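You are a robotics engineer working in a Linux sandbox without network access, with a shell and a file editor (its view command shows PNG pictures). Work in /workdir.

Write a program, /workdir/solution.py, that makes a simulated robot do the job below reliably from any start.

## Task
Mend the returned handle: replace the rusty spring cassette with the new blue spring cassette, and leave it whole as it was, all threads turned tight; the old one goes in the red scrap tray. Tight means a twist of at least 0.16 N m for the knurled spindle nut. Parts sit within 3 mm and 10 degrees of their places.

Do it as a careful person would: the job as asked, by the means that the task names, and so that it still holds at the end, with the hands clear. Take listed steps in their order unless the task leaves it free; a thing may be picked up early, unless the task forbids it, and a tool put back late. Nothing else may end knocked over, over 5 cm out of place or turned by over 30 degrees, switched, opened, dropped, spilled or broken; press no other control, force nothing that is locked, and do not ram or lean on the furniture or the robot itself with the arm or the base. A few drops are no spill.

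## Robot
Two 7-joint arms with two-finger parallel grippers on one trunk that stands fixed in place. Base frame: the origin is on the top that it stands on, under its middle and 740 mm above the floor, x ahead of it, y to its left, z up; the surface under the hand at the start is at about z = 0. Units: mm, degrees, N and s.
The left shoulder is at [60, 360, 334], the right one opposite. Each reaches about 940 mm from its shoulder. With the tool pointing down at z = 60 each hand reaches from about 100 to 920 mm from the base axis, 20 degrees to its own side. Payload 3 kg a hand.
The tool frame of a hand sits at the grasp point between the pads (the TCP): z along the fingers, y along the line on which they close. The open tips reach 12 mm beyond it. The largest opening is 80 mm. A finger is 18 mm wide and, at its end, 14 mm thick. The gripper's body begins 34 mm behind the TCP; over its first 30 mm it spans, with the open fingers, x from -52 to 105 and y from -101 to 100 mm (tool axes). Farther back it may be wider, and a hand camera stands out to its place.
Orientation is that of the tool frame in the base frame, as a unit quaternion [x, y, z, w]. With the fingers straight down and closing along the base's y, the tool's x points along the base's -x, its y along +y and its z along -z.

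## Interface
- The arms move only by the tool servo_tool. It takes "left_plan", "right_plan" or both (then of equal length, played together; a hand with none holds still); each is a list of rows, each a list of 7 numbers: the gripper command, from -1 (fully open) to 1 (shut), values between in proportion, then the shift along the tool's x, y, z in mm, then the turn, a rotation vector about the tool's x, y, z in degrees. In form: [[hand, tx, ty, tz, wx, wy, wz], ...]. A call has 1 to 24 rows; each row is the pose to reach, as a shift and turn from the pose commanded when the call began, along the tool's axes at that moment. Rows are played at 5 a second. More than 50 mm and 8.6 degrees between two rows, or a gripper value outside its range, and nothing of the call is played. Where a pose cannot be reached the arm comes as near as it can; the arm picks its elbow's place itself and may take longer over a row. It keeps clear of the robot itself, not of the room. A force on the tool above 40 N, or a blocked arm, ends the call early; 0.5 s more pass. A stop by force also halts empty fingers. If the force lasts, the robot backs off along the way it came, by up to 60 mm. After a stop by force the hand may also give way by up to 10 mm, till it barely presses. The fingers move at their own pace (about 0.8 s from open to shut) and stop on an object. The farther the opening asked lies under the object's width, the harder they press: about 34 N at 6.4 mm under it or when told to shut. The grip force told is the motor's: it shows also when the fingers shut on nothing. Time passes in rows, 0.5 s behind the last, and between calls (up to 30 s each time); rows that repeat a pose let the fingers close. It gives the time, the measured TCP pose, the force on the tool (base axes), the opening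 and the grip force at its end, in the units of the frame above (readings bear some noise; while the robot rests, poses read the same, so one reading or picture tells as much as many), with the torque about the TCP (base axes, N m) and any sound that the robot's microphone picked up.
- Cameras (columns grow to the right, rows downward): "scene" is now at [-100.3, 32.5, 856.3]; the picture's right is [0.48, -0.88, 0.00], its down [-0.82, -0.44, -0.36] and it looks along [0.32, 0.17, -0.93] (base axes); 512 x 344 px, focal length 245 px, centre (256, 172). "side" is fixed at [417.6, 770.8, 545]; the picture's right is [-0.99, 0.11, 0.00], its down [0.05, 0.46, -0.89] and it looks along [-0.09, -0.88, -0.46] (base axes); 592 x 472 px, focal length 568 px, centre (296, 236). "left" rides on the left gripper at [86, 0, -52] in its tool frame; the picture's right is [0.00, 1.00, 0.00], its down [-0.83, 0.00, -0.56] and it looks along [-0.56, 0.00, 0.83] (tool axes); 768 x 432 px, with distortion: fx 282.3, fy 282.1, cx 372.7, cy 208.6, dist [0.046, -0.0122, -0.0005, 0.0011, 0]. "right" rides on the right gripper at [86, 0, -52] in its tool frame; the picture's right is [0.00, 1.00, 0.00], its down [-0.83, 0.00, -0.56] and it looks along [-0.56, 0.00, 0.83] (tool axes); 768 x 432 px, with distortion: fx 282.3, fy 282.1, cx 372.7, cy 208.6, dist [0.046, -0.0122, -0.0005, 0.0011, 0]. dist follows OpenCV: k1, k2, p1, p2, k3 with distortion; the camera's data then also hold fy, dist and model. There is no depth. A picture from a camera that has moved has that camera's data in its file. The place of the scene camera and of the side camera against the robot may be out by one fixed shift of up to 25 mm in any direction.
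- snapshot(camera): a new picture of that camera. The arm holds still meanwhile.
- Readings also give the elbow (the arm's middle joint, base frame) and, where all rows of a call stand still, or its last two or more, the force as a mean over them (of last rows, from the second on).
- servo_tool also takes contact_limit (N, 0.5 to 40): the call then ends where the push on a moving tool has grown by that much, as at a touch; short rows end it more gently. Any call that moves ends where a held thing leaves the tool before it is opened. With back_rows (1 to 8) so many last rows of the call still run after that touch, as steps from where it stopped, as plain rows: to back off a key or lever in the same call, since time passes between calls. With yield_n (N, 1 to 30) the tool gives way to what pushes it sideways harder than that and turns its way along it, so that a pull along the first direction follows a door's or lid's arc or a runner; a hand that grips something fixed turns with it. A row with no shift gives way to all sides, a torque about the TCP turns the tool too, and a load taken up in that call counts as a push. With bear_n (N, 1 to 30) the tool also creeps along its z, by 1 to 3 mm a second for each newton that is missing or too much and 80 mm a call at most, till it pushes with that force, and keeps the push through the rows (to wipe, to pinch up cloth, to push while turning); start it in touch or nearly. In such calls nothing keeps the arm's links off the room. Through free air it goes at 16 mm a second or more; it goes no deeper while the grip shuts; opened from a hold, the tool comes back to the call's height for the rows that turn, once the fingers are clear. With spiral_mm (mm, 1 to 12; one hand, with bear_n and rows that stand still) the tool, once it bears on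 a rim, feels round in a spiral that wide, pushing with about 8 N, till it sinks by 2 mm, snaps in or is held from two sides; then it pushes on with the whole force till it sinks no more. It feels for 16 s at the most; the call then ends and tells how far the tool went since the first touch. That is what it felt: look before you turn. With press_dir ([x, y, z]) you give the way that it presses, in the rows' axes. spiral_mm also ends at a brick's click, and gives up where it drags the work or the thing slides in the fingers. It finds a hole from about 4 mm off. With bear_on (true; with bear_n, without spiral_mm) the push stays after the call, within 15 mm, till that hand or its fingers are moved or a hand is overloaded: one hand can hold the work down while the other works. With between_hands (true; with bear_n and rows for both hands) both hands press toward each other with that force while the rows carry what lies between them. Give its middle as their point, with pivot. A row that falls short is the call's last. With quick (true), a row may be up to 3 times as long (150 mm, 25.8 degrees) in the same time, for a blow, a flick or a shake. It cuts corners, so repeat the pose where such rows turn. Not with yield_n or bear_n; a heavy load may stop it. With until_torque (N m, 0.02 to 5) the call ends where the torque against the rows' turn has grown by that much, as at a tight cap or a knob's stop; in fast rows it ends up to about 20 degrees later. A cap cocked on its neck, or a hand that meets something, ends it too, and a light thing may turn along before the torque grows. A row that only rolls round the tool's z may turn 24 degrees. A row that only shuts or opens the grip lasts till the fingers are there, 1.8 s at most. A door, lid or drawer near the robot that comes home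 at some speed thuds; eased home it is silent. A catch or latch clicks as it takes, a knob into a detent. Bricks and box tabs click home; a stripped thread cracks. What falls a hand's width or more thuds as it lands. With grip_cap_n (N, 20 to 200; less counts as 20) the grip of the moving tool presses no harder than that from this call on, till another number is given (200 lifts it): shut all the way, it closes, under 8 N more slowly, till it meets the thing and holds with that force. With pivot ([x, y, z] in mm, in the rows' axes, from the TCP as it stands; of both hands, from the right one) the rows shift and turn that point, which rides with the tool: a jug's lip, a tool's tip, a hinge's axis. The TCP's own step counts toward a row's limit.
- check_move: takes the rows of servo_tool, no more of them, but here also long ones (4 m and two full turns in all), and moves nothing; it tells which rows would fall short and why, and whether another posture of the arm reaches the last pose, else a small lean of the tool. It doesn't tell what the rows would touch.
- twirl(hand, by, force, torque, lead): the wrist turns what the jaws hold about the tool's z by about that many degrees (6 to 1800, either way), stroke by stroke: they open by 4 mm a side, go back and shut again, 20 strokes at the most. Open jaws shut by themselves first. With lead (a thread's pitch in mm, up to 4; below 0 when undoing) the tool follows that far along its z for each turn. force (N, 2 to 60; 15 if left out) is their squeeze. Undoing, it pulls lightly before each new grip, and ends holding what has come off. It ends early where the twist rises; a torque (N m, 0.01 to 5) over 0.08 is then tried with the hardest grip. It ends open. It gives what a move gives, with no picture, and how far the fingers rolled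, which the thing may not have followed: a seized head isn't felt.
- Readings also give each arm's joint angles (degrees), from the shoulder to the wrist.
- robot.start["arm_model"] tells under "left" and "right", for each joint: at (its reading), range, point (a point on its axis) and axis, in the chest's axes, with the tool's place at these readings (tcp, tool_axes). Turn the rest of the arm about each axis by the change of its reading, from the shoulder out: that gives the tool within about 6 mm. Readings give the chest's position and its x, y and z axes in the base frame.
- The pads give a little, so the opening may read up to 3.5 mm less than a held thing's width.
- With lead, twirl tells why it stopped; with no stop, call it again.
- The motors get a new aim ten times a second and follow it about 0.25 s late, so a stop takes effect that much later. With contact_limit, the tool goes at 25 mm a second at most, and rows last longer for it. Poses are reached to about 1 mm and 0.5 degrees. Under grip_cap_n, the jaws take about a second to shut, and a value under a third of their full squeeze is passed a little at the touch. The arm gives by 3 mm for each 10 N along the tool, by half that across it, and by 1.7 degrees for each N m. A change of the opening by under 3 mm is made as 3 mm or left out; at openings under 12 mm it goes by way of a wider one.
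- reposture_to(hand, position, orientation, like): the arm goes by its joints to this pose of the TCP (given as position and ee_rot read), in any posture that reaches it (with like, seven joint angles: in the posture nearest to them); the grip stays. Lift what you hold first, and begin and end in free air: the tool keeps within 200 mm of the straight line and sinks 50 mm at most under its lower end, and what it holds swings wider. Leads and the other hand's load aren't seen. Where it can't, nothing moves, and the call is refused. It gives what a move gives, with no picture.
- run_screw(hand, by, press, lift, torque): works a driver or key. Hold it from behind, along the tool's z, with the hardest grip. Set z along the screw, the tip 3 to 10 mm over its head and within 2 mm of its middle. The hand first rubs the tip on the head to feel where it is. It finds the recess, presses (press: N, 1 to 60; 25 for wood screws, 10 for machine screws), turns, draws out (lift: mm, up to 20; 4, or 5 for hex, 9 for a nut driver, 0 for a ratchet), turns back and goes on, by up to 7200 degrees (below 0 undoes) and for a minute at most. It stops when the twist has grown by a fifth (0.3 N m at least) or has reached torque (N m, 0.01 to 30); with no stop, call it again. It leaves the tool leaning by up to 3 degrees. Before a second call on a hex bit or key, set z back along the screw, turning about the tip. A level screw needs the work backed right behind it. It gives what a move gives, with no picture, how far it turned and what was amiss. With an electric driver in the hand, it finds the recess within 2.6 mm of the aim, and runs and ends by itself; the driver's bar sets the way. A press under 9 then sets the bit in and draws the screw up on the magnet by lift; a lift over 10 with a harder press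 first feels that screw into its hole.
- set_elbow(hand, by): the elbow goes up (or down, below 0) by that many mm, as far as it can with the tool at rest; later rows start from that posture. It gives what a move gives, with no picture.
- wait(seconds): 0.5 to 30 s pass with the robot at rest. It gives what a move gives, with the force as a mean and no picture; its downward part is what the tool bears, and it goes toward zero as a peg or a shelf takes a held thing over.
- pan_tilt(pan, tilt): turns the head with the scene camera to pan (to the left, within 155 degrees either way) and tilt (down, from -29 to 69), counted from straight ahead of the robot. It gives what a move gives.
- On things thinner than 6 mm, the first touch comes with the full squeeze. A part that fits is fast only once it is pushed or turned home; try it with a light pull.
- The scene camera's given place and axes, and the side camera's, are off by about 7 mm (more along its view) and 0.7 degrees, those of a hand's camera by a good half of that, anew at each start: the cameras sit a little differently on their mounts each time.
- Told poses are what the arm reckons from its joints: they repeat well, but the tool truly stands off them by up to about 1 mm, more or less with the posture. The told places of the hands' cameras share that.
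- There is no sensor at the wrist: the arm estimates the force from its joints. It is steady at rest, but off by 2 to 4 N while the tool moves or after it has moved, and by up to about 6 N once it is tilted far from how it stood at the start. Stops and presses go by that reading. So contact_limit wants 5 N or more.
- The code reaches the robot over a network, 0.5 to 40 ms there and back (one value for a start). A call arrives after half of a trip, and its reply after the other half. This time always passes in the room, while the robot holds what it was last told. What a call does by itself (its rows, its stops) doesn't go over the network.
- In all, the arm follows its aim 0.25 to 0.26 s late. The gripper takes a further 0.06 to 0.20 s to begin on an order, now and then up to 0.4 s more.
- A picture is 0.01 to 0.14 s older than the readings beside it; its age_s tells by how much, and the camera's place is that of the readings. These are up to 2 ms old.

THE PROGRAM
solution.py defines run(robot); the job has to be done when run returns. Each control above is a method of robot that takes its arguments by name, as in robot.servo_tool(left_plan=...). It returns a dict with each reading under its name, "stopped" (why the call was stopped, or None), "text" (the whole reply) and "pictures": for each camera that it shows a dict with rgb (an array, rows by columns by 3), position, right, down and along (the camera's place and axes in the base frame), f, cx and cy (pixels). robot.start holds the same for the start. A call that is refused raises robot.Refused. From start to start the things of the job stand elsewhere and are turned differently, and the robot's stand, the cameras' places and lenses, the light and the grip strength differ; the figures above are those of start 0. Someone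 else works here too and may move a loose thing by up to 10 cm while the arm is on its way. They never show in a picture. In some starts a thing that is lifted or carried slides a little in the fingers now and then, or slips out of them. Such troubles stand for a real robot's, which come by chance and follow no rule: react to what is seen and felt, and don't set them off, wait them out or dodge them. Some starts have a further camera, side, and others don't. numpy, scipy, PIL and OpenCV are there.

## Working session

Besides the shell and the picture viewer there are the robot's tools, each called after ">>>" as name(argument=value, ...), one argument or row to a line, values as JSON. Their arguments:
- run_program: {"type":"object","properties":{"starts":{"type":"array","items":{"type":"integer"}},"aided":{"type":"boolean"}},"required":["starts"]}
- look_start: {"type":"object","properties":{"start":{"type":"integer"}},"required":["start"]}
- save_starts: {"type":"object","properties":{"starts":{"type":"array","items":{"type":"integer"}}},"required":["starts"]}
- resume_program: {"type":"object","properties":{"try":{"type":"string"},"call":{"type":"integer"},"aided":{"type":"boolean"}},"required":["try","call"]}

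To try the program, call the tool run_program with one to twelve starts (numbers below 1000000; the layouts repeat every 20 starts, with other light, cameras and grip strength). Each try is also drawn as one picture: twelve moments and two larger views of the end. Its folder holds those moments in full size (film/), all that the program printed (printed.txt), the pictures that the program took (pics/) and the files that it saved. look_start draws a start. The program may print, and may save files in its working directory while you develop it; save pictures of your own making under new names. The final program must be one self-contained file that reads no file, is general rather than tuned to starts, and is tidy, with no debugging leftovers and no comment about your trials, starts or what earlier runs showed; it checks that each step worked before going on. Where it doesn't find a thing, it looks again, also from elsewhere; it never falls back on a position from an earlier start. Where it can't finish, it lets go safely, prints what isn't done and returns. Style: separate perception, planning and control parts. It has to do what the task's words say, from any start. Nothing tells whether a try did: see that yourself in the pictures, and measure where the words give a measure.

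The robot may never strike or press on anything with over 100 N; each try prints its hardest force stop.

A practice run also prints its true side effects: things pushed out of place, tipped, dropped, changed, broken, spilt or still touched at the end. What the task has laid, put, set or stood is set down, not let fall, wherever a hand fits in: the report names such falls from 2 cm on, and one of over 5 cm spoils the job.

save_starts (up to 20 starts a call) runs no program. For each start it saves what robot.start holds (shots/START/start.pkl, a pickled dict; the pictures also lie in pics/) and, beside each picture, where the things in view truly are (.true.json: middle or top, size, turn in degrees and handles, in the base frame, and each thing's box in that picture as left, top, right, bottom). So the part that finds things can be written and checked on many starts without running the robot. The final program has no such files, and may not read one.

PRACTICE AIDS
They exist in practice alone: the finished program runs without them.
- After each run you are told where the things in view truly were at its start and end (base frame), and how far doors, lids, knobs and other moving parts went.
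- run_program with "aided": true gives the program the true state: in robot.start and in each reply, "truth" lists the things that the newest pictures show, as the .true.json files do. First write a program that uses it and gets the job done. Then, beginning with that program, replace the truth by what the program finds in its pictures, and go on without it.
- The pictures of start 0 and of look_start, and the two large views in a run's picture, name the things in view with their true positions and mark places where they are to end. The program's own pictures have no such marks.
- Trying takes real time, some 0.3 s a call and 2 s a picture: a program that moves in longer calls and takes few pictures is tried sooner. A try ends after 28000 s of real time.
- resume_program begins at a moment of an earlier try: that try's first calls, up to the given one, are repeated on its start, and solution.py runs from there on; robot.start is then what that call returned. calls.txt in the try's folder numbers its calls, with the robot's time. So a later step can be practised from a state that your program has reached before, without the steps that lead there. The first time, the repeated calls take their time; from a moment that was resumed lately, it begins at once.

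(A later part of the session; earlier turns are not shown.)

```bash
cd /workdir; sed -n 340,670p src/d_control.py
```

```text
        else:
            pose, share = find_part(view, part, expected, 12)
            if share < SEEN:
                pose, share = find_part(view, part, expected, 120, lambda places: room.supported(part, places))
            flipped = upside_down(view, part, pose) != (part in room.upside_down)
        if share < SEEN - 0.1 * (apart(pose, expected) < 5):
            raise Mishap("it is not seen where it should be")
        room.parts[part] = pose
        room.upside_down ^= {part} if flipped else set()
        turned = 180 if flipped else abs(wrap(heading(pose) - heading(expected))) * part.keyed
        return np.linalg.norm((pose - expected)[:3, 3]), turned

    def locate_tray(self, view):
        """Find the tray anew in a close view, or else from above."""
        for view in itertools.chain([view], self.overviews()):
            tray = find_tray(view, self.room.tray)
            if tray is not None:
                self.room.tray = tray
                return
        raise Trouble("the scrap tray is not to be seen")

    # ---- moving parts ----

    def bring(self, part, goal_of):
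        """Carry a part to its goal, by way of the bench where one grip or one arm won't do."""
        upset = False
        for _ in range(14):
            try:
                if upset:
                    self.recover(part)
                upset, goal = False, goal_of(part)
                leg = self.approach(part, goal)
                self.take(part, leg)
                self.put(self.turn_over() if part in self.room.upside_down else leg.goal)
                if leg.goal is goal:
                    return
            except Mishap as mishap:
                print(f"The {part.name}: {mishap}. Trying again.")
                upset = True
                if isinstance(mishap, Blocked):
                    self.planner.shun(*self.stance)
        raise Trouble(f"too many mishaps with the {part.name}")

    def scrap(self):
        """Put the rusty cassette in the tray. If it has slipped in where no hand fits, it may stay so."""
        try:
            self.bring(OLD, self.planner.tray)
        except OutOfReach:
            if not self.room.in_tray(OLD):
                raise

    def approach(self, part, goal):
        """Bring a hand over the part, wherever it has got to. Returns the plan for the carry."""
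        leg = None
        for look in range(6):
            if leg is None:
                self.room.make_way(self.room.parts[part][:3, 3])
                leg = self.planner.next_leg(part, goal, self.fitter)
            if leg is None:
                self.clear_way(part, goal)
            self.use(leg.side)
            tool = leg.tool(self.room.parts[part])
            costs, postures = self.planner.stances(leg.side, tool[None], leg.opening, part)
            if np.isinf(costs[0]):
                leg = None
                continue
            hover, self.stance = tool @ shift(0, 0, -HOVER), (leg.side, postures[0])
            if np.abs(postures[0] - self.arm.joints).max() < 15 and apart(hover, self.arm.pose) < 60:
                self.arm.reach(hover)
            else:
                self.travel(postures[0], hover)
            distance, angle = (0, 0) if part in self.room.fallen else self.locate(part, self.arm.look())
            if distance < 2 and angle < 3 + look:
                return leg
            if distance > 12 or angle > 15:
                leg = None
        raise Mishap("it does not stay in its place")

    def clear_way(self, part, goal):
        """Move aside what keeps the hands from the part, or draw the part out. Then it has to be found anew."""
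        other = self.planner.hindrance(part, goal, self.fitter)
        if other is not None:
            self.bring(other, self.planner.bench)
            raise Mishap(f"the {other.name} was in the way")
        raking = self.planner.raking(part)
        if raking is None:
            raise OutOfReach(f"no arm can carry the {part.name} to its place")
        self.rake(part, *raking)
        raise Mishap("it had to be drawn out of a tight place")

    def rake(self, part, side, tool, posture, way):
        """Press the shut finger tips on the part, and draw it along the way."""
        self.use(side)
        arm, into_tool = self.arm, tool[:3, :3].T
        arm.shut()
        self.travel(posture, tool @ shift(0, 0, -HOVER))
        arm.reach(raised(tool, 2) @ shift(0, 0, -12))
        arm.reach(raised(tool, 4))
        arm.move(raised(tool, -3), step=1.5, contact_limit=6)
        steps = [shift(*into_tool @ way * share) for share in np.linspace(0, 1, 20)]
        arm.play([STILL] * 4 + steps, bear_n=8, press_dir=(-into_tool[:, 2]).tolist())
        self.room.parts[part] = shift(*way) @ self.room.parts[part]
        arm.reach(arm.aim @ shift(0, 0, -HOVER))

    def take(self, part, leg):
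        """Grip the part under the hand, free it from the spindle if it is there, and lift it."""
        arm, room = self.arm, self.room
        pose, stacked = room.parts[part], part in room.stacked()
        tool = leg.tool(pose)
        arm.open(leg.opening)
        self.close_on(part, tool, leg.grip)
        if stacked and part is NUT:
            pose = self.unscrew(pose)
        grip = inverse(pose) @ arm.pose
        arm.load = Load(part, grip @ shift(0, part.middle(inverse(grip))[1], 0))
        del room.parts[part]
        room.fallen.discard(part)
        if stacked and part is CUP:
            arm.move(raised(arm.aim, 16), step=1.5)
        self.lift()
        if stacked and part is NUT:
            self.centre_wrist()

    def close_on(self, part, tool, grip):
        """Bring the open jaws round the part and shut them."""
        arm = self.arm
        arm.reach(tool @ shift(0, 0, -40))
        arm.reach(tool, step=5, contact_limit=10)
        arm.shut()
        if not arm.holds(part, grip):
            raise Mishap("the jaws did not close on it")

    def lift(self):
        """Raise the hand till what it holds is clear of the stud, or well off the bench."""
        arm, balls = self.arm, self.arm.load.balls
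        underside = (carry(arm.pose, balls[:, :3])[:, 2] - balls[:, 3]).min()
        if underside > PLATE_TOP - 5:
            arm.reach(raised(arm.aim, max(0, CARRY_HEIGHT + arm.load.part.play - underside)), step=6)
        elif underside < 30:
            arm.reach(arm.aim @ shift(0, 0, -35 - arm.load.part.play))

    def turn_over(self):
        """Pass the load, which is upside down, to the other hand. Returns where that can set it down."""
        giver, taker = self.arm, self.arms[OTHER[self.arm.side]]
        part = giver.load.part
        grip, stances = self.planner.meeting(giver.side, part, giver.load.grip)
        try:
            for self.arm in (giver, taker):
                tool, posture = stances[self.arm.side]
                self.travel(posture, tool @ shift(0, 0, -HOVER))
            giver.reach(stances[giver.side][0])
            taker.open(part.opening)
            self.close_on(part, giver.pose @ inverse(giver.load.grip) @ part.flip @ grip, grip)
            giver.open(part.opening)
            taker.load = Load(part, grip)
            self.room.upside_down.remove(part)
        finally:
            holder, free = (taker, giver) if taker.load else (giver, taker)
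            free.open(part.opening)
            free.reach(free.aim @ shift(0, 0, -HOVER))
            self.park(free)
            self.arm = holder
        return self.planner.rest(part, grip)

    def hover_over(self, goal):
        """Carry the load to above the handiest place in the goal. Returns that place."""
        arm, part, grip = self.arm, self.arm.load.part, self.arm.load.grip
        _, place, posture = self.planner.best_place(arm.side, part, grip, goal, arm.joints)
        if place is None:
            raise Mishap("with this grip the arm does not reach its place")
        above = raised(place @ grip, part.play + min(36, CARRY_HEIGHT - place[2, 3]))
        self.travel(self.room.chains[arm.side].solve(above[None], posture[None])[0][0], above)
        return place

    def put(self, goal):
        """Carry the load to the goal, put it there, and see that it is there."""
        arm, room, part = self.arm, self.room, self.arm.load.part
        place = self.hover_over(goal)
        if goal.kind == "tray":
            self.locate_tray(arm.look())
            place = self.hover_over(self.planner.tray(part))
        fit = {NUT: self.screw_on, CUP: self.press_on}.get(part, self.slip_on)
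        (fit if goal.kind == "spindle" else self.set_down)(place @ arm.load.grip)
        room.parts[part] = place
        arm.open(part.opening)
        arm.reach(arm.aim @ shift(0, 0, -HOVER))
        if goal.kind == "rest":
            return self.recover(part)
        view = arm.look()
        if goal.kind == "tray":
            self.locate_tray(view)
        distance, angle = self.locate(part, view)
        if goal.kind == "spindle" and (distance > 3 or angle > 8) or goal.kind == "tray" and not room.in_tray(part):
            raise Mishap("it does not lie as it should")

    def set_down(self, tool):
        """Lower the load till it touches, which is early if it has slid in the fingers."""
        arm = self.arm
        for _ in range(3):
            arm.move(raised(tool, -2.5), step=3, contact_limit=6)
            if arm.pose[2, 3] < tool[2, 3] + 2:
                return
        if arm.pose[2, 3] > tool[2, 3] + arm.load.part.play + 1:
            raise Blocked("something is in the way")

    def recover(self, part):
        """Get to where the part lies at a known place and the hand is empty."""
        arm, room = self.arm, self.room
        if arm.load:
            self.lift()
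            return self.put(self.planner.rest(part, arm.load.grip))
        last = room.parts.pop(part, arm.pose)
        room.upside_down.discard(part)
        arm.open(max(arm.opening, part.opening))
        self.back_off()
        self.use(arm.side)
        spot = last[:3, 3] * [1, 1, 0] + [0, 0, PLATE_TOP * room.over_handle(last) + 10]
        self.search(part, spot)

    def withdraw(self):
        """Leave nothing in the hand, and the hand clear of the work."""
        arm = self.arm
            if arm.load:
                self.recover(arm.load.part)
        with contextlib.suppress(Trouble):
            if arm.load:
                arm.move(raised(arm.aim, -arm.aim[2, 3]), step=3, contact_limit=6)
        with contextlib.suppress(Trouble):
            arm.open(max(arm.opening, arm.load.part.opening if arm.load else 0))
            self.back_off()
            self.travel(self.room.parking[arm.side])

    # ---- work on the spindle ----

    def unscrew(self, pose):
        """Undo the gripped nut till it is free. Returns its pose then."""
        arm = self.arm
        height, middles = arm.pose[2, 3] - pose[2, 3], []
        for _ in range(6):
            arm.twirl(-800, GRIP_FORCE)
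            middles.append(arm.pose[:2, 3])
            if arm.holds(NUT):
                arm.shut()
                if len(middles) > 2:
                    self.room.set_handle(frame((*np.mean(middles, axis=0), 0), heading(self.room.handle)))
                return raised(self.room.handle, arm.pose[2, 3] - height)
        raise Mishap("it does not come off its thread")

    def slip_on(self, tool):
        """Lower a keyed part over the stud and the square, feeling for the way where it catches."""
        def seated():
            return arm.pose[2, 3] < tool[2, 3] + SEATED

        arm = self.arm
        wiggle = [turn(0, 0, 5 * np.sin(phase)) for phase in np.linspace(0, 2 * np.pi, 17)[1:]]
        for attempt in range(4):
            if attempt > 1:
                arm.play(wiggle, bear_n=6, yield_n=3)
            arm.move(raised(arm.aim, tool[2, 3] - 2 - arm.aim[2, 3]), step=2, contact_limit=7)
            if not seated():
                arm.play([STILL] * 2, bear_n=8, spiral_mm=3 + attempt)
            if seated():
                arm.play([STILL] * 3, bear_n=8)
                return
        raise Mishap("it does not go down on the spindle")

    def screw_on(self, tool):
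        """Set the nut on the stud, run it down its thread and turn it tight."""
        arm, whole = self.arm, 360 * THREAD_TURNS
        start = raised(tool, THREAD_TURNS * THREAD_PITCH)
        arm.move(raised(start, -2), step=1.5, contact_limit=6)
        arm.play([STILL] * 2, bear_n=6, spiral_mm=4)
        self.room.parts[NUT] = raised(self.room.handle, NUT.rests[1])
        rolled = 0.0
        for _ in range(7):
            angle, stopped = arm.twirl(720, 15)
            rolled += angle
            if arm.opening < 2 * NUT.radius:
                raise Mishap("it has not caught on its thread")
            if rolled > whole + (-200 if stopped else 200):
                return self.tighten(tool)
            arm.reach(tool_pose((*tool[:2, 3], arm.pose[2, 3]), heading(arm.pose) + 180))
        raise Mishap("it does not run down its thread")

    def tighten(self, tool):
        """Turn the nut with the hardest grip till the twist has been reached in two strokes running."""
        arm, reached = self.arm, 0
        roll = self.room.chains[arm.side].roll_to_middle(arm.joints)
        start = tool_pose(tool[:3, 3], heading(arm.pose) + 180) @ turn(0, 0, np.clip(roll - 30, -170, 170))
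        for _ in range(10):
            arm.open(NUT.opening - 10)
            arm.reach(start)
            arm.shut()
            if not arm.holds(NUT):
                break
            free = arm.play([turn(0, 0, angle) for angle in range(8, 49, 8)], until_torque=TIGHT)
            reached = 0 if free else reached + 1
            if reached == 2:
                arm.play([turn(0, 0, angle) for angle in (8, 16, 24)])
                return
        raise Mishap("it does not turn tight")

    def press_on(self, tool):
        """Press the cup down till it is heard to snap home."""
        arm = self.arm
        arm.heard = ""
        arm.move(raised(tool, -1), step=2, contact_limit=8)
        if arm.pose[2, 3] > tool[2, 3] + SEATED:
            arm.play([STILL] * 2, bear_n=8, spiral_mm=5)
        arm.play([STILL] * 10, bear_n=30)
        if "snap" not in arm.heard:
            arm.move(raised(arm.aim, -15), step=1)
        if "snap" not in arm.heard:
            raise Mishap("it does not snap home")


def run(robot):
    """Do the steps in their order. Whatever stops them, the hand lets go safely and goes clear."""
    job = Job(robot)
    steps = job.steps()
    try:
        while steps:
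            steps[0][1]()
            print("Done:", steps.pop(0)[0])
    except Exception as trouble:
        print(f"Stopped: {trouble}. Not done: {'; '.join(name for name, _ in steps)}.")
    job.withdraw()
```

```bash
cd /workdir; ls runs | tail -20; cat dev/f.sh; cat dev/crop.py; cat dev/hooks.py; cat dev/mk.sh; cat dev/sum.sh; cat dev/nutdrop.py
```

```text
043_start130
043_start132
043_start135
043_start137
043_start138
044_start132
045_start132
046_start100
047_start141
047_start143
047_start144
047_start147
047_start148
047_start149
047_start151
047_start152
047_start153
047_start154
047_start156
047_start159
f () 
{ 
    grep -v "^\.\.\.\." runs/$1/printed.txt | awk -v a=$2 -v b=$3 '/#[0-9]+ /{match($0,/#[0-9]+/); n=substr($0,RSTART+1,RLENGTH-1)+0} n>=a && n<=b' | grep -Ev "${4:-zzzz}" | cut -c1-${5:-175}
}
f "$@"
# crop.py cols k half run:call:x,y,z ... -> v/a.png
import sys; sys.path.insert(0,'/workdir/dev')
exec(open('/workdir/dev/tp.py').read()); from pic import files
cols,k,half=int(sys.argv[1]),float(sys.argv[2]),int(sys.argv[3]); ims=[]
for a in sys.argv[4:]:
    run,calls,p=a.split(':'); p=np.array([float(x) for x in p.split(',')])
    for c in calls.split(','):
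        d=load(files(run)[int(c)]); v=View(d,np.zeros(6)); u=np.clip(v.project(p[None])[0],0,[767,431]).astype(int)
        im=cv2.copyMakeBorder(d['rgb'],200,200,200,200,0)[u[1]+200-half:u[1]+200+half,u[0]+200-half:u[0]+200+half]
        im=cv2.resize(im,None,fx=k,fy=k,interpolation=cv2.INTER_CUBIC); cv2.putText(im,'%s:%s d%.0f'%(run[4:],c,np.linalg.norm(v.place-p)),(3,12),0,.4,(255,255,0),1); ims.append(im)
sheet(ims,cols)


# ---- dev hooks ----
import time as _time
np.set_printoptions(suppress=True, linewidth=220, precision=2)
_S = dict(n=0, truth={}, t=0)
def _xyz(p): return '(%.1f %.1f %.1f y%.1f t%.1f)' % (*p[:3, 3], heading(p), tilt(p))
def _extra(rep):
    skip = ('time_s', 'left_', 'right_', 'chest', 'head pan', 'right joints', 'left joints')
    s = ' | '.join(l for l in rep['text'].split('\n') if not l.startswith(skip))
    for a, b in (('the force on the tool changed by as much as was asked', 'TOUCH'), ("; the commanded pose now lies on the row's line, as far along as the tool got", ''),
                 ('; the commanded pose is now the measured one', ''), ('stopped in row ', 'row'), (' (left hand):', ''), (' (right hand):', ''),
                 ('it sank and bears again, or is held from two sides', 'SANK'), (' tool went since the first touch', '')):
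        s = s.replace(a, b)
    return s[:200]
class _Spy:
    def __init__(self, robot): self.r = robot; self.start = robot.start; self.Refused = robot.Refused
    def __getattr__(self, control):
        def f(**a):
            side = a.get('hand') or a.get('camera') or ('left' if 'left_plan' in a else 'right')
            try: rep = getattr(self.r, control)(**a)
            except self.Refused as e:
                print('   REFUSED', control, side, np.round(a.get('position', 0)), np.round(a.get('like', 0)), e); raise
            _S['n'] += 1
            if control == 'snapshot':
                _S['truth'] = {t['name']: t for t in rep.get('truth', [])}
                print('   #%d look' % _S['n'], side, {n[:4]: (t['centre'], t['yaw'], t['tilt']) for n, t in _S['truth'].items() if n.split()[-1] in ('cassette', 'cam', 'nut', 'cup') and abs(t['tilt']) > 2} or '')
                return rep
            pose = shift(*rep[side + '_position']); pose[:3, :3] = Rotation.from_quat(rep[side + '_ee_rot']).as_matrix(); q = np.array(rep[side + '_joint angles'])
            opts = ' '.join('%s=%g' % (k[:6], v) for k, v in a.items() if k not in ('left_plan', 'right_plan', 'hand', 'position', 'orientation', 'like', 'press_dir'))
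            rows = a.get(side + '_plan')
            print('   #%d %.0fs %s %s %s %s%s f%s op%.1f/%.0f %s' % (_S['n'], rep['time_s'], side[0], control[:5] + (str(len(rows)) if rows else ''), opts, _xyz(pose @ turn(0, 180, 0)),
                  ' q' + str(np.round(q).astype(int).tolist()).replace(' ', '') if control != 'servo_tool' else '', str(np.round(rep[side + '_wrist_force']).astype(int).tolist()).replace(' ', ''), rep[side + '_opening'], rep[side + '_finger_force'], ('T%.2f ' % rep[side + '_torque'][2] if abs(rep[side + '_torque'][2]) > 0.12 else '') + _extra(rep)),
                  ('dq %.0f' % np.abs(q - a['like']).max()) if 'like' in a else '')
            return rep
        return f
def _true(part):
    for n, t in _S['truth'].items():
        if part.name in n: return 'TRUE %s y%s t%s' % (t['centre'], t['yaw'], t['tilt'])
    return ''
_fp = find_part
def find_part(view, part, near, span, *a, **k):
    pose, share = _fp(view, part, near, span, *a, **k)
    if share > .3 or span < 500: print('  find', part.name[:9], span, _xyz(pose), 'share %.2f' % share, _true(part))
    return pose, share
_fs = find_on_spindle
def find_on_spindle(view, part, handle):
    pose, share = _fs(view, part, handle)
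    print('  spindle', part.name[:9], _xyz(pose), 'dz %.1f' % (pose[2, 3] - part.seat), 'share %.2f' % share, _true(part)); return pose, share
_ff = find_fallen
_CASES = []
def find_fallen(views, part, places, floor):
    r = _ff(views, part, places, floor); close = _S.get('inspecting', False); room = _S['job'].room
    t = [t for n, t in _S['truth'].items() if part.name in n]
    _CASES.append(dict(part=part.name, close=close, views=[(v.n, v.me) for v in views], places=places.astype(np.float32) if close else None, true=t[0] if t else None,
                       handle=room.handle, tray=room.tray, leaflet=room.leaflet, parts={p.name: q for p, q in room.parts.items()}))
    print('  INSPECT' if close else '  fallen', part.name[:9], len(views), ' | '.join('%.2f (%.0f %.0f %.0f) t%.0f b%.0f' % (sc, *part.middle(l), tilt(l), bearing(l[:3, 2])) for l, sc in r[:2 if close else 3]), _true(part)); return r
_insp = Job.inspect
def _insp2(self, *a):
    _S['inspecting'] = True
    try: return _insp(self, *a)
    finally: _S['inspecting'] = False
Job.inspect = _insp2
_look = Arm.look
def _look2(self):
    v = _look(self); v.n, v.me = _S['n'], self.mount_error.copy(); return v
Arm.look = _look2
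_init = Job.__init__
def _init2(self, robot): _init(self, robot); _S['job'] = self
Job.__init__ = _init2
_un = unchanged
def unchanged(pairs, points):
    r = _un(pairs, points)
    if pairs:
        t = [t['centre'] for n, t in _S['truth'].items() if 'nut' in n or 'cam' in n]
        def vals(p):
            o, n = (np.array([v.sample(v.project(p + grid(8, 8, 4)), LIGHT) for v in vs]) for vs in zip(*pairs)); return ','.join('%.0f/%.0f' % (100 * a, 100 * b) for a, b in zip((n - o).std(1), o.std(1)))
        print('  UNCHANGED %.2f' % r.mean(), 'foot %.2f plate %.2f' % tuple(r[points[:, 2] == z + 10].mean() if (points[:, 2] == z + 10).any() else -1 for z in (8, 80)), [(p, vals(np.array(p, float)), bool(_un(pairs, np.array([p], float))[0])) for p in t])
    return r
_ud = upside_down
def upside_down(view, part, pose):
    r = _ud(view, part, pose)
    if r: print('  UPSIDE DOWN', part.name[:9], _true(part))
    return r
_cal = calibrate
def calibrate(views, handle):
    r = _cal(views, handle); print('  calibrate', len(views), r[0], _xyz(handle), '->', _xyz(r[1]), 'share %.2f' % r[2]); return r
for _n in ('find_handle', 'find_tray', 'find_leaflet'):
    def _w(f, n):
        def g(*a):
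            r = f(*a); print('  ' + n, None if r is None else _xyz(r)); return r
        return g
    globals()[_n] = _w(globals()[_n], _n)
_nl = Planner.next_leg
def _next(self, part, goal, fitter):
    t = _time.process_time(); leg = _nl(self, part, goal, fitter)
    print('  leg', part.name[:9], leg and (leg.side, _xyz(leg.tool(self.room.parts[part]) @ turn(0, 180, 0)), 'aside %.0f' % leg.aside, 'direct' if leg.goal is goal else 'relay' if leg.goal.kind != 'rest' else 'righting, to tilt %.0f' % tilt(leg.goal.places[0]), 'cost %.1f' % leg.cost), '%.1fs' % (_time.process_time() - t)); return leg
Planner.next_leg = _next
_run = run
def run(robot):
    try: _run(_Spy(robot))
    except Exception:
        import traceback; print(traceback.format_exc())
    finally:
        import pickle; pickle.dump(_CASES, open('cases.pkl', 'wb')); print('.' * int(_S.get('pad', 2600)))
_steps = Job.steps
def _steps2(self):
    def w(f):
        def g():
            try: f()
            except Trouble: raise
            except Exception:
                import traceback; print(traceback.format_exc()); raise
        return g
    return [(n, w(f)) for n, f in _steps(self)]
Job.steps = _steps2
#!/bin/bash
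# mk.sh [final | extra dev files]
cd /workdir
if [ "$1" = final ]; then cat src/*.py > solution.py; else cat src/*.py dev/hooks.py "$@" > solution.py; fi
python3 -m py_compile solution.py && python3 -m pyflakes solution.py 2>/dev/null | head; wc -l solution.py
#!/bin/bash
# sum.sh RUNPREFIX
cd /workdir; for d in $(ls -d runs/$1_* | sort -V); do echo "== $d done $(grep -c ^Done $d/printed.txt) calls $(wc -l < $d/calls.txt) relays $(grep -c "'relay'" $d/printed.txt)"; awk '/#[0-9]+ /{match($0,/#[0-9]+/); n=substr($0,RSTART,RLENGTH)} /Trying again|Stopped|REFUSED|Traceback|Error|look (left|right) \{/{print "   " n, $0}' $d/printed.txt | sed 's/ Trying again.//; s/ spring cassette//' | cut -c1-170 | head -${2:-12}; done


# ---- dev: let the nut fall again and again ----
def _drop(self, rng):
    leg = self.approach(NUT, self.planner.bench(NUT) if NUT not in self.room.stacked() else self.planner.plate(NUT)); self.take(NUT, leg)
    arm = self.arm; self.hover_over(self.planner.plate(NUT))
    arm.reach(shift(rng.choice([-1, 1, 1]) * rng.uniform(20, 33), rng.uniform(-15, 10), rng.uniform(0, 12)) @ arm.aim)
    arm.open(NUT.opening); arm.play([STILL] * 10)
    h = self.room.handle[:3, 3]
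    try: self.recover(NUT)
    finally:
        t = [t for n, t in _S['truth'].items() if 'nut' in n]
        print('LANDED', t and ((np.array(t[0]['centre']) - h).round(), 'tilt', t[0]['tilt']), 'found', NUT in self.room.parts and ((NUT.middle(self.room.parts[NUT]) - h).round(), round(tilt(self.room.parts[NUT]))), 'leaflet', (self.room.leaflet[:2, 3] - h[:2]).round(), '#%d' % _S['n'])
    self.bring(NUT, self.planner.plate)
_steps3 = Job.steps
def _steps4(self):
    s = _steps3(self); rng = np.random.default_rng(int(abs(self.arms['left'].pose[:3, 3].sum()) * 1000))
    def drop():
        try: _drop(self, rng)
        except Mishap as m: print('The dev drop:', m, 'Trying again.'); self.recover(NUT); self.bring(NUT, self.planner.plate)
    return s[:3] + [('drop %d' % i, drop) for i in range(3)]
Job.steps = _steps4
```

```bash
cd /workdir; d=$(ls -d runs/047*147); ls $d | head; tail -n 70 $d/printed.txt | cut -c1-200
```

```text
calls.txt
cases.pkl
film
film.png
pics
printed.txt
solution.py
   #1321 look left 
   #1322 2719s l repos  (278.8 50.5 201.6 y-15.0 t5.3) q[50,-15,4,156,6,43,34] f[0,-3,-2] op80.1/0 stops so far: 1, the hardest at 40 N dq 3
   #1323 look left 
  find spindle n 12 (293.8 46.1 80.0 y0.0 t0.0) share 0.88 
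  find spindle n 12 (294.2 46.8 80.0 y0.0 t0.0) share 0.69 
  find spindle n 12 (293.8 46.8 80.0 y0.0 t0.0) share 0.73 
  UNCHANGED 0.00 foot -1.00 plate -1.00 []
  leg spindle n ('left', '(293.8 46.1 93.8 y-90.0 t0.0)', 'aside 0', 'direct', 'cost 0.2') 0.2s
   #1324 2722s l repos  (294.1 46.0 168.8 y-90.0 t0.2) q[56,-9,-3,157,0,32,-37] f[-1,-3,-2] op80.1/0 stops so far: 1, the hardest at 40 N dq 3
   #1325 look left 
  find spindle n 12 (293.6 46.0 80.0 y0.0 t0.0) share 0.75 
  UPSIDE DOWN spindle n 
  leg spindle n ('right', '(293.6 46.0 93.8 y90.0 t0.0)', 'aside 0', 'relay', 'cost 1.4') 1.8s
   #1326 2726s l repos  (549.1 337.1 273.3 y-20.0 t7.1) q[45,-9,-44,136,1,48,-19] f[-1,-2,-1] op80.1/0 stops so far: 1, the hardest at 40 N dq 2
   #1327 2728s l repos  (411.2 787.0 355.3 y50.1 t10.0) q[40,-10,-90,115,0,65,0] f[-1,-2,-2] op80.1/0 stops so far: 1, the hardest at 40 N dq 0
   #1328 2730s r repos  (576.2 -479.0 342.5 y-3.3 t8.3) q[46,-9,-59,123,0,60,-10] f[1,2,0] op80.1/0 stops so far: 1, the hardest at 40 N dq 2
   #1329 2732s r repos  (517.9 -156.6 310.3 y43.5 t5.0) q[52,-9,-29,131,0,54,-20] f[1,1,0] op80.1/0 stops so far: 1, the hardest at 40 N dq 2
   #1330 2734s r repos  (294.5 45.5 260.1 y90.0 t0.2) q[60,-8,0,139,0,49,-30] f[1,2,0] op80.1/0 stops so far: 1, the hardest at 40 N dq 0
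   #1331 2736s r repos  (293.4 45.6 168.5 y90.0 t0.2) q[59,2,1,143,0,34,-30] f[0,1,0] op80.1/0 stops so far: 1, the hardest at 40 N dq 1
   #1332 look right 
  find spindle n 12 (294.4 46.2 80.0 y0.0 t0.0) share 0.69 
  leg spindle n ('left', '(294.4 46.2 93.8 y-90.0 t0.0)', 'aside 0', 'direct', 'cost 0.2') 0.2s
   #1333 2738s r repos  (292.7 45.7 259.7 y90.0 t0.2) q[58,-8,2,140,0,48,-30] f[0,1,-1] op80.1/0 stops so far: 1, the hardest at 40 N dq 1
   #1334 2739s r repos  (518.4 -158.0 311.0 y43.4 t5.2) q[50,-9,-27,131,1,54,-21] f[0,2,1] op80.1/0 T-0.17 stops so far: 1, the hardest at 40 N dq 3
   #1335 2741s r repos  (574.3 -479.8 342.1 y-3.2 t8.4) q[44,-9,-57,123,1,59,-11] f[0,1,1] op80.1/0 T-0.14 stops so far: 1, the hardest at 40 N dq 3
   #1336 2742s r repos  (412.4 -787.4 354.9 y-50.1 t10.2) q[41,-10,-91,115,0,65,0] f[1,1,0] op80.1/0 stops so far: 1, the hardest at 40 N dq 1
   #1337 2745s l repos  (548.5 337.3 274.0 y-20.1 t7.0) q[45,-9,-43,136,0,48,-19] f[0,-3,-3] op80.1/0 stops so far: 1, the hardest at 40 N dq 2
   #1338 2748s l repos  (294.5 45.8 169.1 y-89.8 t0.1) q[53,-9,1,157,0,32,-37] f[0,-1,-2] op80.1/0 stops so far: 1, the hardest at 40 N dq 1
   #1339 look left 
  find spindle n 12 (293.8 46.1 80.0 y0.0 t0.0) share 0.73 
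  UPSIDE DOWN spindle n 
  leg spindle n ('right', '(293.8 46.1 93.8 y90.0 t0.0)', 'aside 0', 'relay', 'cost 1.5') 1.7s
   #1340 2752s l repos  (494.4 201.2 241.8 y-43.5 t5.0) q[46,-9,-27,143,1,43,-25] f[0,-1,-1] op80.1/0 stops so far: 1, the hardest at 40 N dq 3
   #1341 2753s l repos  (557.3 491.1 304.8 y3.6 t8.8) q[44,-10,-60,129,0,54,-12] f[0,-3,-1] op80.1/0 stops so far: 1, the hardest at 40 N dq 0
   #1342 2755s l repos  (412.0 786.7 355.0 y50.2 t9.9) q[40,-10,-90,115,0,65,0] f[-1,-3,0] op80.1/0 stops so far: 1, the hardest at 40 N dq 0
   #1343 2757s r repos  (575.3 -481.1 343.2 y-3.6 t8.6) q[45,-9,-59,123,1,60,-10] f[1,2,1] op80.1/0 stops so far: 1, the hardest at 40 N dq 2
   #1344 2759s r repos  (518.4 -157.6 311.7 y43.8 t4.9) q[53,-9,-30,131,0,54,-20] f[0,1,0] op80.1/0 stops so far: 1, the hardest at 40 N dq 0
   #1345 2761s r repos  (294.3 46.2 259.5 y90.0 t0.2) q[60,-8,0,139,0,48,-30] f[0,0,0] op80.1/0 stops so far: 1, the hardest at 40 N dq 0
   #1346 2762s r repos  (294.6 45.8 168.3 y90.0 t0.2) q[59,2,1,143,0,34,-30] f[1,0,1] op80.1/0 stops so far: 1, the hardest at 40 N dq 1
   #1347 look right 
  find spindle n 12 (294.0 46.3 80.0 y0.0 t0.0) share 0.63 
  leg spindle n ('left', '(294.0 46.3 93.8 y-90.0 t0.0)', 'aside 0', 'direct', 'cost 0.3') 0.2s
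   #1348 2764s r repos  (296.1 45.6 260.2 y89.8 t0.3) q[58,-8,2,139,0,49,-30] f[1,2,0] op80.1/0 T-0.19 stops so far: 1, the hardest at 40 N dq 1
   #1349 2765s r repos  (520.4 -158.7 310.9 y43.2 t5.1) q[50,-8,-27,131,1,54,-21] f[0,0,0] op80.1/0 T-0.26 stops so far: 1, the hardest at 40 N dq 3
   #1350 2767s r repos  (575.6 -481.8 342.8 y-3.5 t8.6) q[44,-8,-58,123,2,60,-11] f[0,2,0] op80.1/0 stops so far: 1, the hardest at 40 N dq 2
   #1351 2769s r repos  (412.9 -786.7 355.5 y-50.0 t10.0) q[41,-10,-91,115,0,65,0] f[1,1,-1] op80.1/0 stops so far: 1, the hardest at 40 N dq 1
   #1352 2771s l repos  (556.3 491.8 302.9 y3.6 t8.6) q[45,-10,-60,129,0,54,-12] f[1,-2,-1] op80.1/0 stops so far: 1, the hardest at 40 N dq 0
   #1353 2773s l repos  (493.0 202.3 241.0 y-43.6 t5.0) q[47,-9,-28,143,0,43,-25] f[0,-2,-2] op80.1/0 stops so far: 1, the hardest at 40 N dq 2
   #1354 2775s l repos  (294.7 45.7 168.5 y-89.8 t0.2) q[52,-9,1,157,0,32,-36] f[1,-2,-2] op80.1/0 stops so far: 1, the hardest at 40 N dq 1
   #1355 look left 
  find spindle n 12 (293.6 46.0 80.0 y0.0 t0.0) share 0.58 
  UPSIDE DOWN spindle n 
  leg spindle n ('right', '(293.6 46.0 93.8 y90.0 t0.0)', 'aside 0', 'relay', 'cost 1.4') 1.7s
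   #1356 2779s l repos  (494.4 200.5 241.5 y-43.2 t5.0) q[45,-9,-26,143,1,43,-25] f[0,-2,-2] op80.1/0 stops so far: 1, the hardest at 40 N dq 3
   #1357 2780s l repos  (556.1 490.9 304.3 y3.5 t8.9) q[44,-10,-60,129,0,54,-12] f[1,-2,-2] op80.1/0 stops so far: 1, the hardest at 40 N dq 0
   #1358 2782s l repos  (410.9 786.9 354.8 y50.0 t10.0) q[40,-10,-90,115,0,65,0] f[2,-2,-2] op80.1/0 stops so far: 1, the hardest at 40 N dq 0
   #1359 2785s r repos  (575.2 -480.3 342.3 y-3.3 t8.7) q[45,-9,-59,123,1,60,-11] f[0,2,1] op80.1/0 stops so far: 1, the hardest at 40 N dq 2
   #1360 2787s r repos  (517.9 -156.7 311.1 y43.3 t4.8) q[53,-9,-29,131,0,54,-20] f[0,1,-1] op80.1/0 stops so far: 1, the hardest at 40 N dq 1
   #1361 2789s r repos  (294.3 45.4 260.6 y89.8 t0.2) q[61,-8,-1,139,0,49,-30] f[1,2,-1] op80.1/0 stops so far: 1, the hardest at 40 N dq 1
   #1362 2790s r repos  (294.4 45.5 169.0 y89.8 t0.3) q[60,2,0,143,0,34,-30] f[-1,1,0] op80.1/0 T0.16 stops so far: 1, the hardest at 40 N dq 0
   #1363 look right 
  find spindle n 12 (294.3 46.1 80.0 y0.0 t0.0) share 0.60 
The spindle nut: it does not stay in its place. Trying again.
Stopped: too many mishaps with the spindle nut. Not done: drop 2.
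   #1364 2791s r servo1  (294.5 45.5 169.2 y89.8 t0.3) f[-1,1,0] op80.1/0 T0.16 stops so far: 1, the hardest at 40 N 
   #1365 2793s r repos  (293.9 46.7 260.1 y89.8 t0.3) q[59,-8,1,139,0,49,-30] f[0,1,0] op80.1/0 T-0.20 stops so far: 1, the hardest at 40 N dq 1
   #1366 2795s r repos  (518.9 -157.2 310.0 y43.4 t4.8) q[50,-8,-27,131,1,54,-20] f[-1,1,0] op80.1/0 stops so far: 1, the hardest at 40 N dq 3
   #1367 2798s r repos  (575.6 -478.9 341.4 y-3.4 t8.3) q[43,-8,-57,123,1,60,-11] f[0,1,0] op80.1/0 stops so far: 1, the hardest at 40 N dq 3
   #1368 2799s r repos  (413.2 -785.6 355.8 y-49.8 t10.1) q[40,-10,-90,115,0,65,0] f[0,0,0] op80.1/0 T-0.24 stops so far: 1, the hardest at 40 N dq 0
........................................................................................................................................................................................................
```

```bash
cd /workdir; OMP_NUM_THREADS=1 python3 dev/crop.py 4 3.5 50 047_start147:1325,1332,1339,1347,1323,1321,1355,1363:294,46,90; dev/f.sh 047_start147 230 345 "zzz" 170 | grep -v repos | cut -c1-170 | tail -60; cat dev/tp.py
```

```text
   #276 729s l servo17 contac=6 (300.0 33.5 93.9 y-74.7 t0.1) f[0,-1,-1] op24.6/36 T0.14 stops so far: 1, the hardest at 40 N | row17 TOUCH 
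   #277 730s l servo1  (300.0 33.5 93.9 y-74.7 t0.1) f[0,-1,-1] op45.6/0 T0.13 stops so far: 1, the hardest at 40 N 
   #278 731s l servo4  (299.2 34.2 168.7 y-74.7 t0.1) f[0,-1,-2] op45.6/0 T-0.19 stops so far: 1, the hardest at 40 N 
   #279 look left 
  find spindle n 12 (299.0 32.6 80.0 y-119.7 t0.0) share 0.67 TRUE [300.0, 34.0, 86.0] y29.0 t0
Done: drop 1
  leg spindle n ('left', '(299.0 32.6 93.8 y-89.7 t0.0)', 'aside 0', 'direct', 'cost 4.3') 3.8s
   #280 736s l servo2  (299.5 33.2 168.4 y-89.5 t0.1) f[0,0,-1] op45.6/0 T-0.14 stops so far: 1, the hardest at 40 N 
   #281 look left 
  find spindle n 12 (298.9 32.8 80.0 y-119.7 t0.0) share 0.79 TRUE [300.0, 34.0, 86.0] y29.0 t0
   #282 737s l servo1  (299.4 33.2 168.3 y-89.4 t0.1) f[0,0,-1] op45.6/0 T-0.13 stops so far: 1, the hardest at 40 N 
   #283 738s l servo2  (299.0 32.8 133.6 y-89.4 t0.1) f[0,0,1] op45.6/0 T0.15 stops so far: 1, the hardest at 40 N 
   #284 740s l servo9 contac=10 (299.3 32.8 94.0 y-89.4 t0.1) f[0,0,-3] op45.6/0 stops so far: 1, the hardest at 40 N 
   #285 742s l servo3 grip_c=40 (299.4 32.8 93.7 y-89.4 t0.1) f[1,0,-2] op25.2/36 stops so far: 1, the hardest at 40 N 
   #286 744s l servo8  (298.4 33.4 140.9 y-89.4 t0.1) f[1,0,-1] op25.2/36 stops so far: 1, the hardest at 40 N 
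   #288 745s l servo1  (323.8 35.8 141.7 y-89.4 t0.1) f[1,-1,-3] op25.2/36 stops so far: 1, the hardest at 40 N 
   #289 746s l servo1  (323.8 35.8 141.6 y-89.4 t0.1) f[2,0,-3] op46.2/0 stops so far: 1, the hardest at 40 N 
   #290 749s l servo10  (323.8 35.8 141.6 y-89.4 t0.1) f[2,0,-3] op46.2/0 stops so far: 1, the hardest at 40 N 
   #291 750s l servo1  (323.8 35.8 141.6 y-89.4 t0.1) f[2,0,-3] op46.2/0 stops so far: 1, the hardest at 40 N 
   #292 751s l servo4  (323.4 36.2 216.9 y-89.4 t0.1) f[2,0,1] op46.2/0 T-0.19 stops so far: 1, the hardest at 40 N 
   #294 look left 
   #296 look left 
  spindle spindle n (300.4 -20.0 102.0 y0.3 t0.0) dz 0.0 share 0.33 
  spindle spindle n (300.4 -20.0 102.0 y0.3 t0.0) dz 0.0 share 0.14 
   #299 759s r servo1  (414.0 -786.4 355.2 y-49.8 t10.0) f[0,0,0] op80.1/0 T-0.16 stops so far: 1, the hardest at 40 N 
   #303 look right 
   #304 765s r servo1  (332.5 -60.5 339.8 y-0.0 t34.0) f[-2,-1,-2] op80.1/0 stops so far: 1, the hardest at 40 N 
   #306 look right 
   #310 773s l servo1  (412.0 786.3 355.5 y50.1 t10.0) f[2,0,-1] op80.1/0 stops so far: 1, the hardest at 40 N 
   #313 look left 
   #314 779s l servo1  (274.5 5.0 191.8 y-150.1 t29.9) f[3,1,-1] op80.1/0 stops so far: 1, the hardest at 40 N 
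   #317 look left 
   #318 785s l servo1  (295.7 7.4 182.0 y60.0 t0.1) f[2,1,0] op80.1/0 stops so far: 1, the hardest at 40 N 
   #321 look left 
   #322 789s l servo1  (292.0 34.5 182.0 y-45.0 t0.0) f[2,-1,-2] op80.1/0 stops so far: 1, the hardest at 40 N 
   #324 look left 
   #325 793s l servo1  (319.5 31.1 181.8 y-150.0 t0.2) f[2,-2,-1] op80.1/0 stops so far: 1, the hardest at 40 N 
   #328 look left 
  UNCHANGED 0.82 foot 0.57 plate 0.38 []
  fallen spindle n 5 0.47 (294 46 86) t0 b0 | 0.29 (247 82 19) t19 b-55 | 0.27 (261 15 21) t90 b90 
   #330 look left 
   #332 look left 
   #334 look left 
  find spindle n 12 (294.0 46.2 80.0 y0.0 t0.0) share 0.90 
  find spindle n 12 (294.4 47.0 80.0 y0.0 t0.0) share 0.65 
  find spindle n 12 (293.7 46.8 80.0 y0.0 t0.0) share 0.58 
  INSPECT spindle n 3 0.62 (294 46 86) t0 b0 | 0.62 (294 46 86) t0 b0 
  find spindle n 3 (294.0 46.2 80.0 y0.0 t0.0) share 0.90 
  find spindle n 3 (294.4 47.0 80.0 y0.0 t0.0) share 0.69 
  find spindle n 3 (293.7 46.7 80.0 y0.0 t0.0) share 0.58 
  UNCHANGED 0.00 foot -1.00 plate -1.00 []
LANDED [] found (array([-6., 66., 86.]), 0) leaflet [132.  36.] #334
  leg spindle n ('left', '(294.0 46.2 93.8 y-90.0 t0.0)', 'aside 0', 'direct', 'cost 0.2') 0.2s
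   #336 look left 
  find spindle n 12 (293.8 46.3 80.0 y0.0 t0.0) share 0.71 
  UPSIDE DOWN spindle n 
  leg spindle n ('right', '(293.8 46.3 93.8 y90.0 t0.0)', 'aside 0', 'relay', 'cost 1.5') 1.6s
   #343 look right 
  find spindle n 12 (294.1 46.2 80.0 y0.0 t0.0) share 0.69 
  leg spindle n ('left', '(294.1 46.2 93.8 y-90.0 t0.0)', 'aside 0', 'direct', 'cost 0.2') 0.2s
import sys, json, glob, time
exec(open('/workdir/src/a_head.py').read() + open('/workdir/src/b_perception.py').read() + open('/workdir/src/c_planning.py').read())
np.set_printoptions(suppress=True, linewidth=200, precision=2)
def load(f):
    d = json.load(open(f[:-4] + '.json')); d['rgb'] = cv2.imread(f)[:, :, ::-1].copy(); return d
def xyz(p): return None if p is None else np.r_[p[:3, 3], heading(p)].round(2)
def overlay(view, outline, pose, k=4, half=70):
    pts = view.project(view.seen_edges(outline, pose)[0]); c = pts.mean(0).astype(int)
    im = np.clip(255 * (view.rgb / 1.3) ** .7, 0, 255).astype(np.uint8)
    im = cv2.copyMakeBorder(im, 400, 400, 400, 400, 0); c = np.clip(c, -200, 900)
    im = cv2.resize(im[c[1] + 400 - half:c[1] + 400 + half, c[0] + 400 - half:c[0] + 400 + half], None, fx=k, fy=k, interpolation=cv2.INTER_CUBIC)
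    for p in pts: cv2.circle(im, tuple(((p - c + half + .5) * k - .5).round().astype(int).tolist()), 1, (0, 255, 0), -1)
    return im
def sheet(ims, cols, out='v/a.png'):
    h = max(i.shape[0] for i in ims); w = max(i.shape[1] for i in ims)
    W = np.zeros((h * ((len(ims) + cols - 1) // cols), w * cols, 3), np.uint8)
    for n, i in enumerate(ims): W[n // cols * h:n // cols * h + i.shape[0], n % cols * w:n % cols * w + i.shape[1]] = i
    cv2.imwrite('/workdir/' + out, W[:, :, ::-1])

import pickle
def chains_of(start):
    chest = shift(*start['chest position']); chest[:3, :3] = np.array(start['chest axes']).T
    return {s: Chain(start['arm_model'][s], chest) for s in ('left', 'right')}
```

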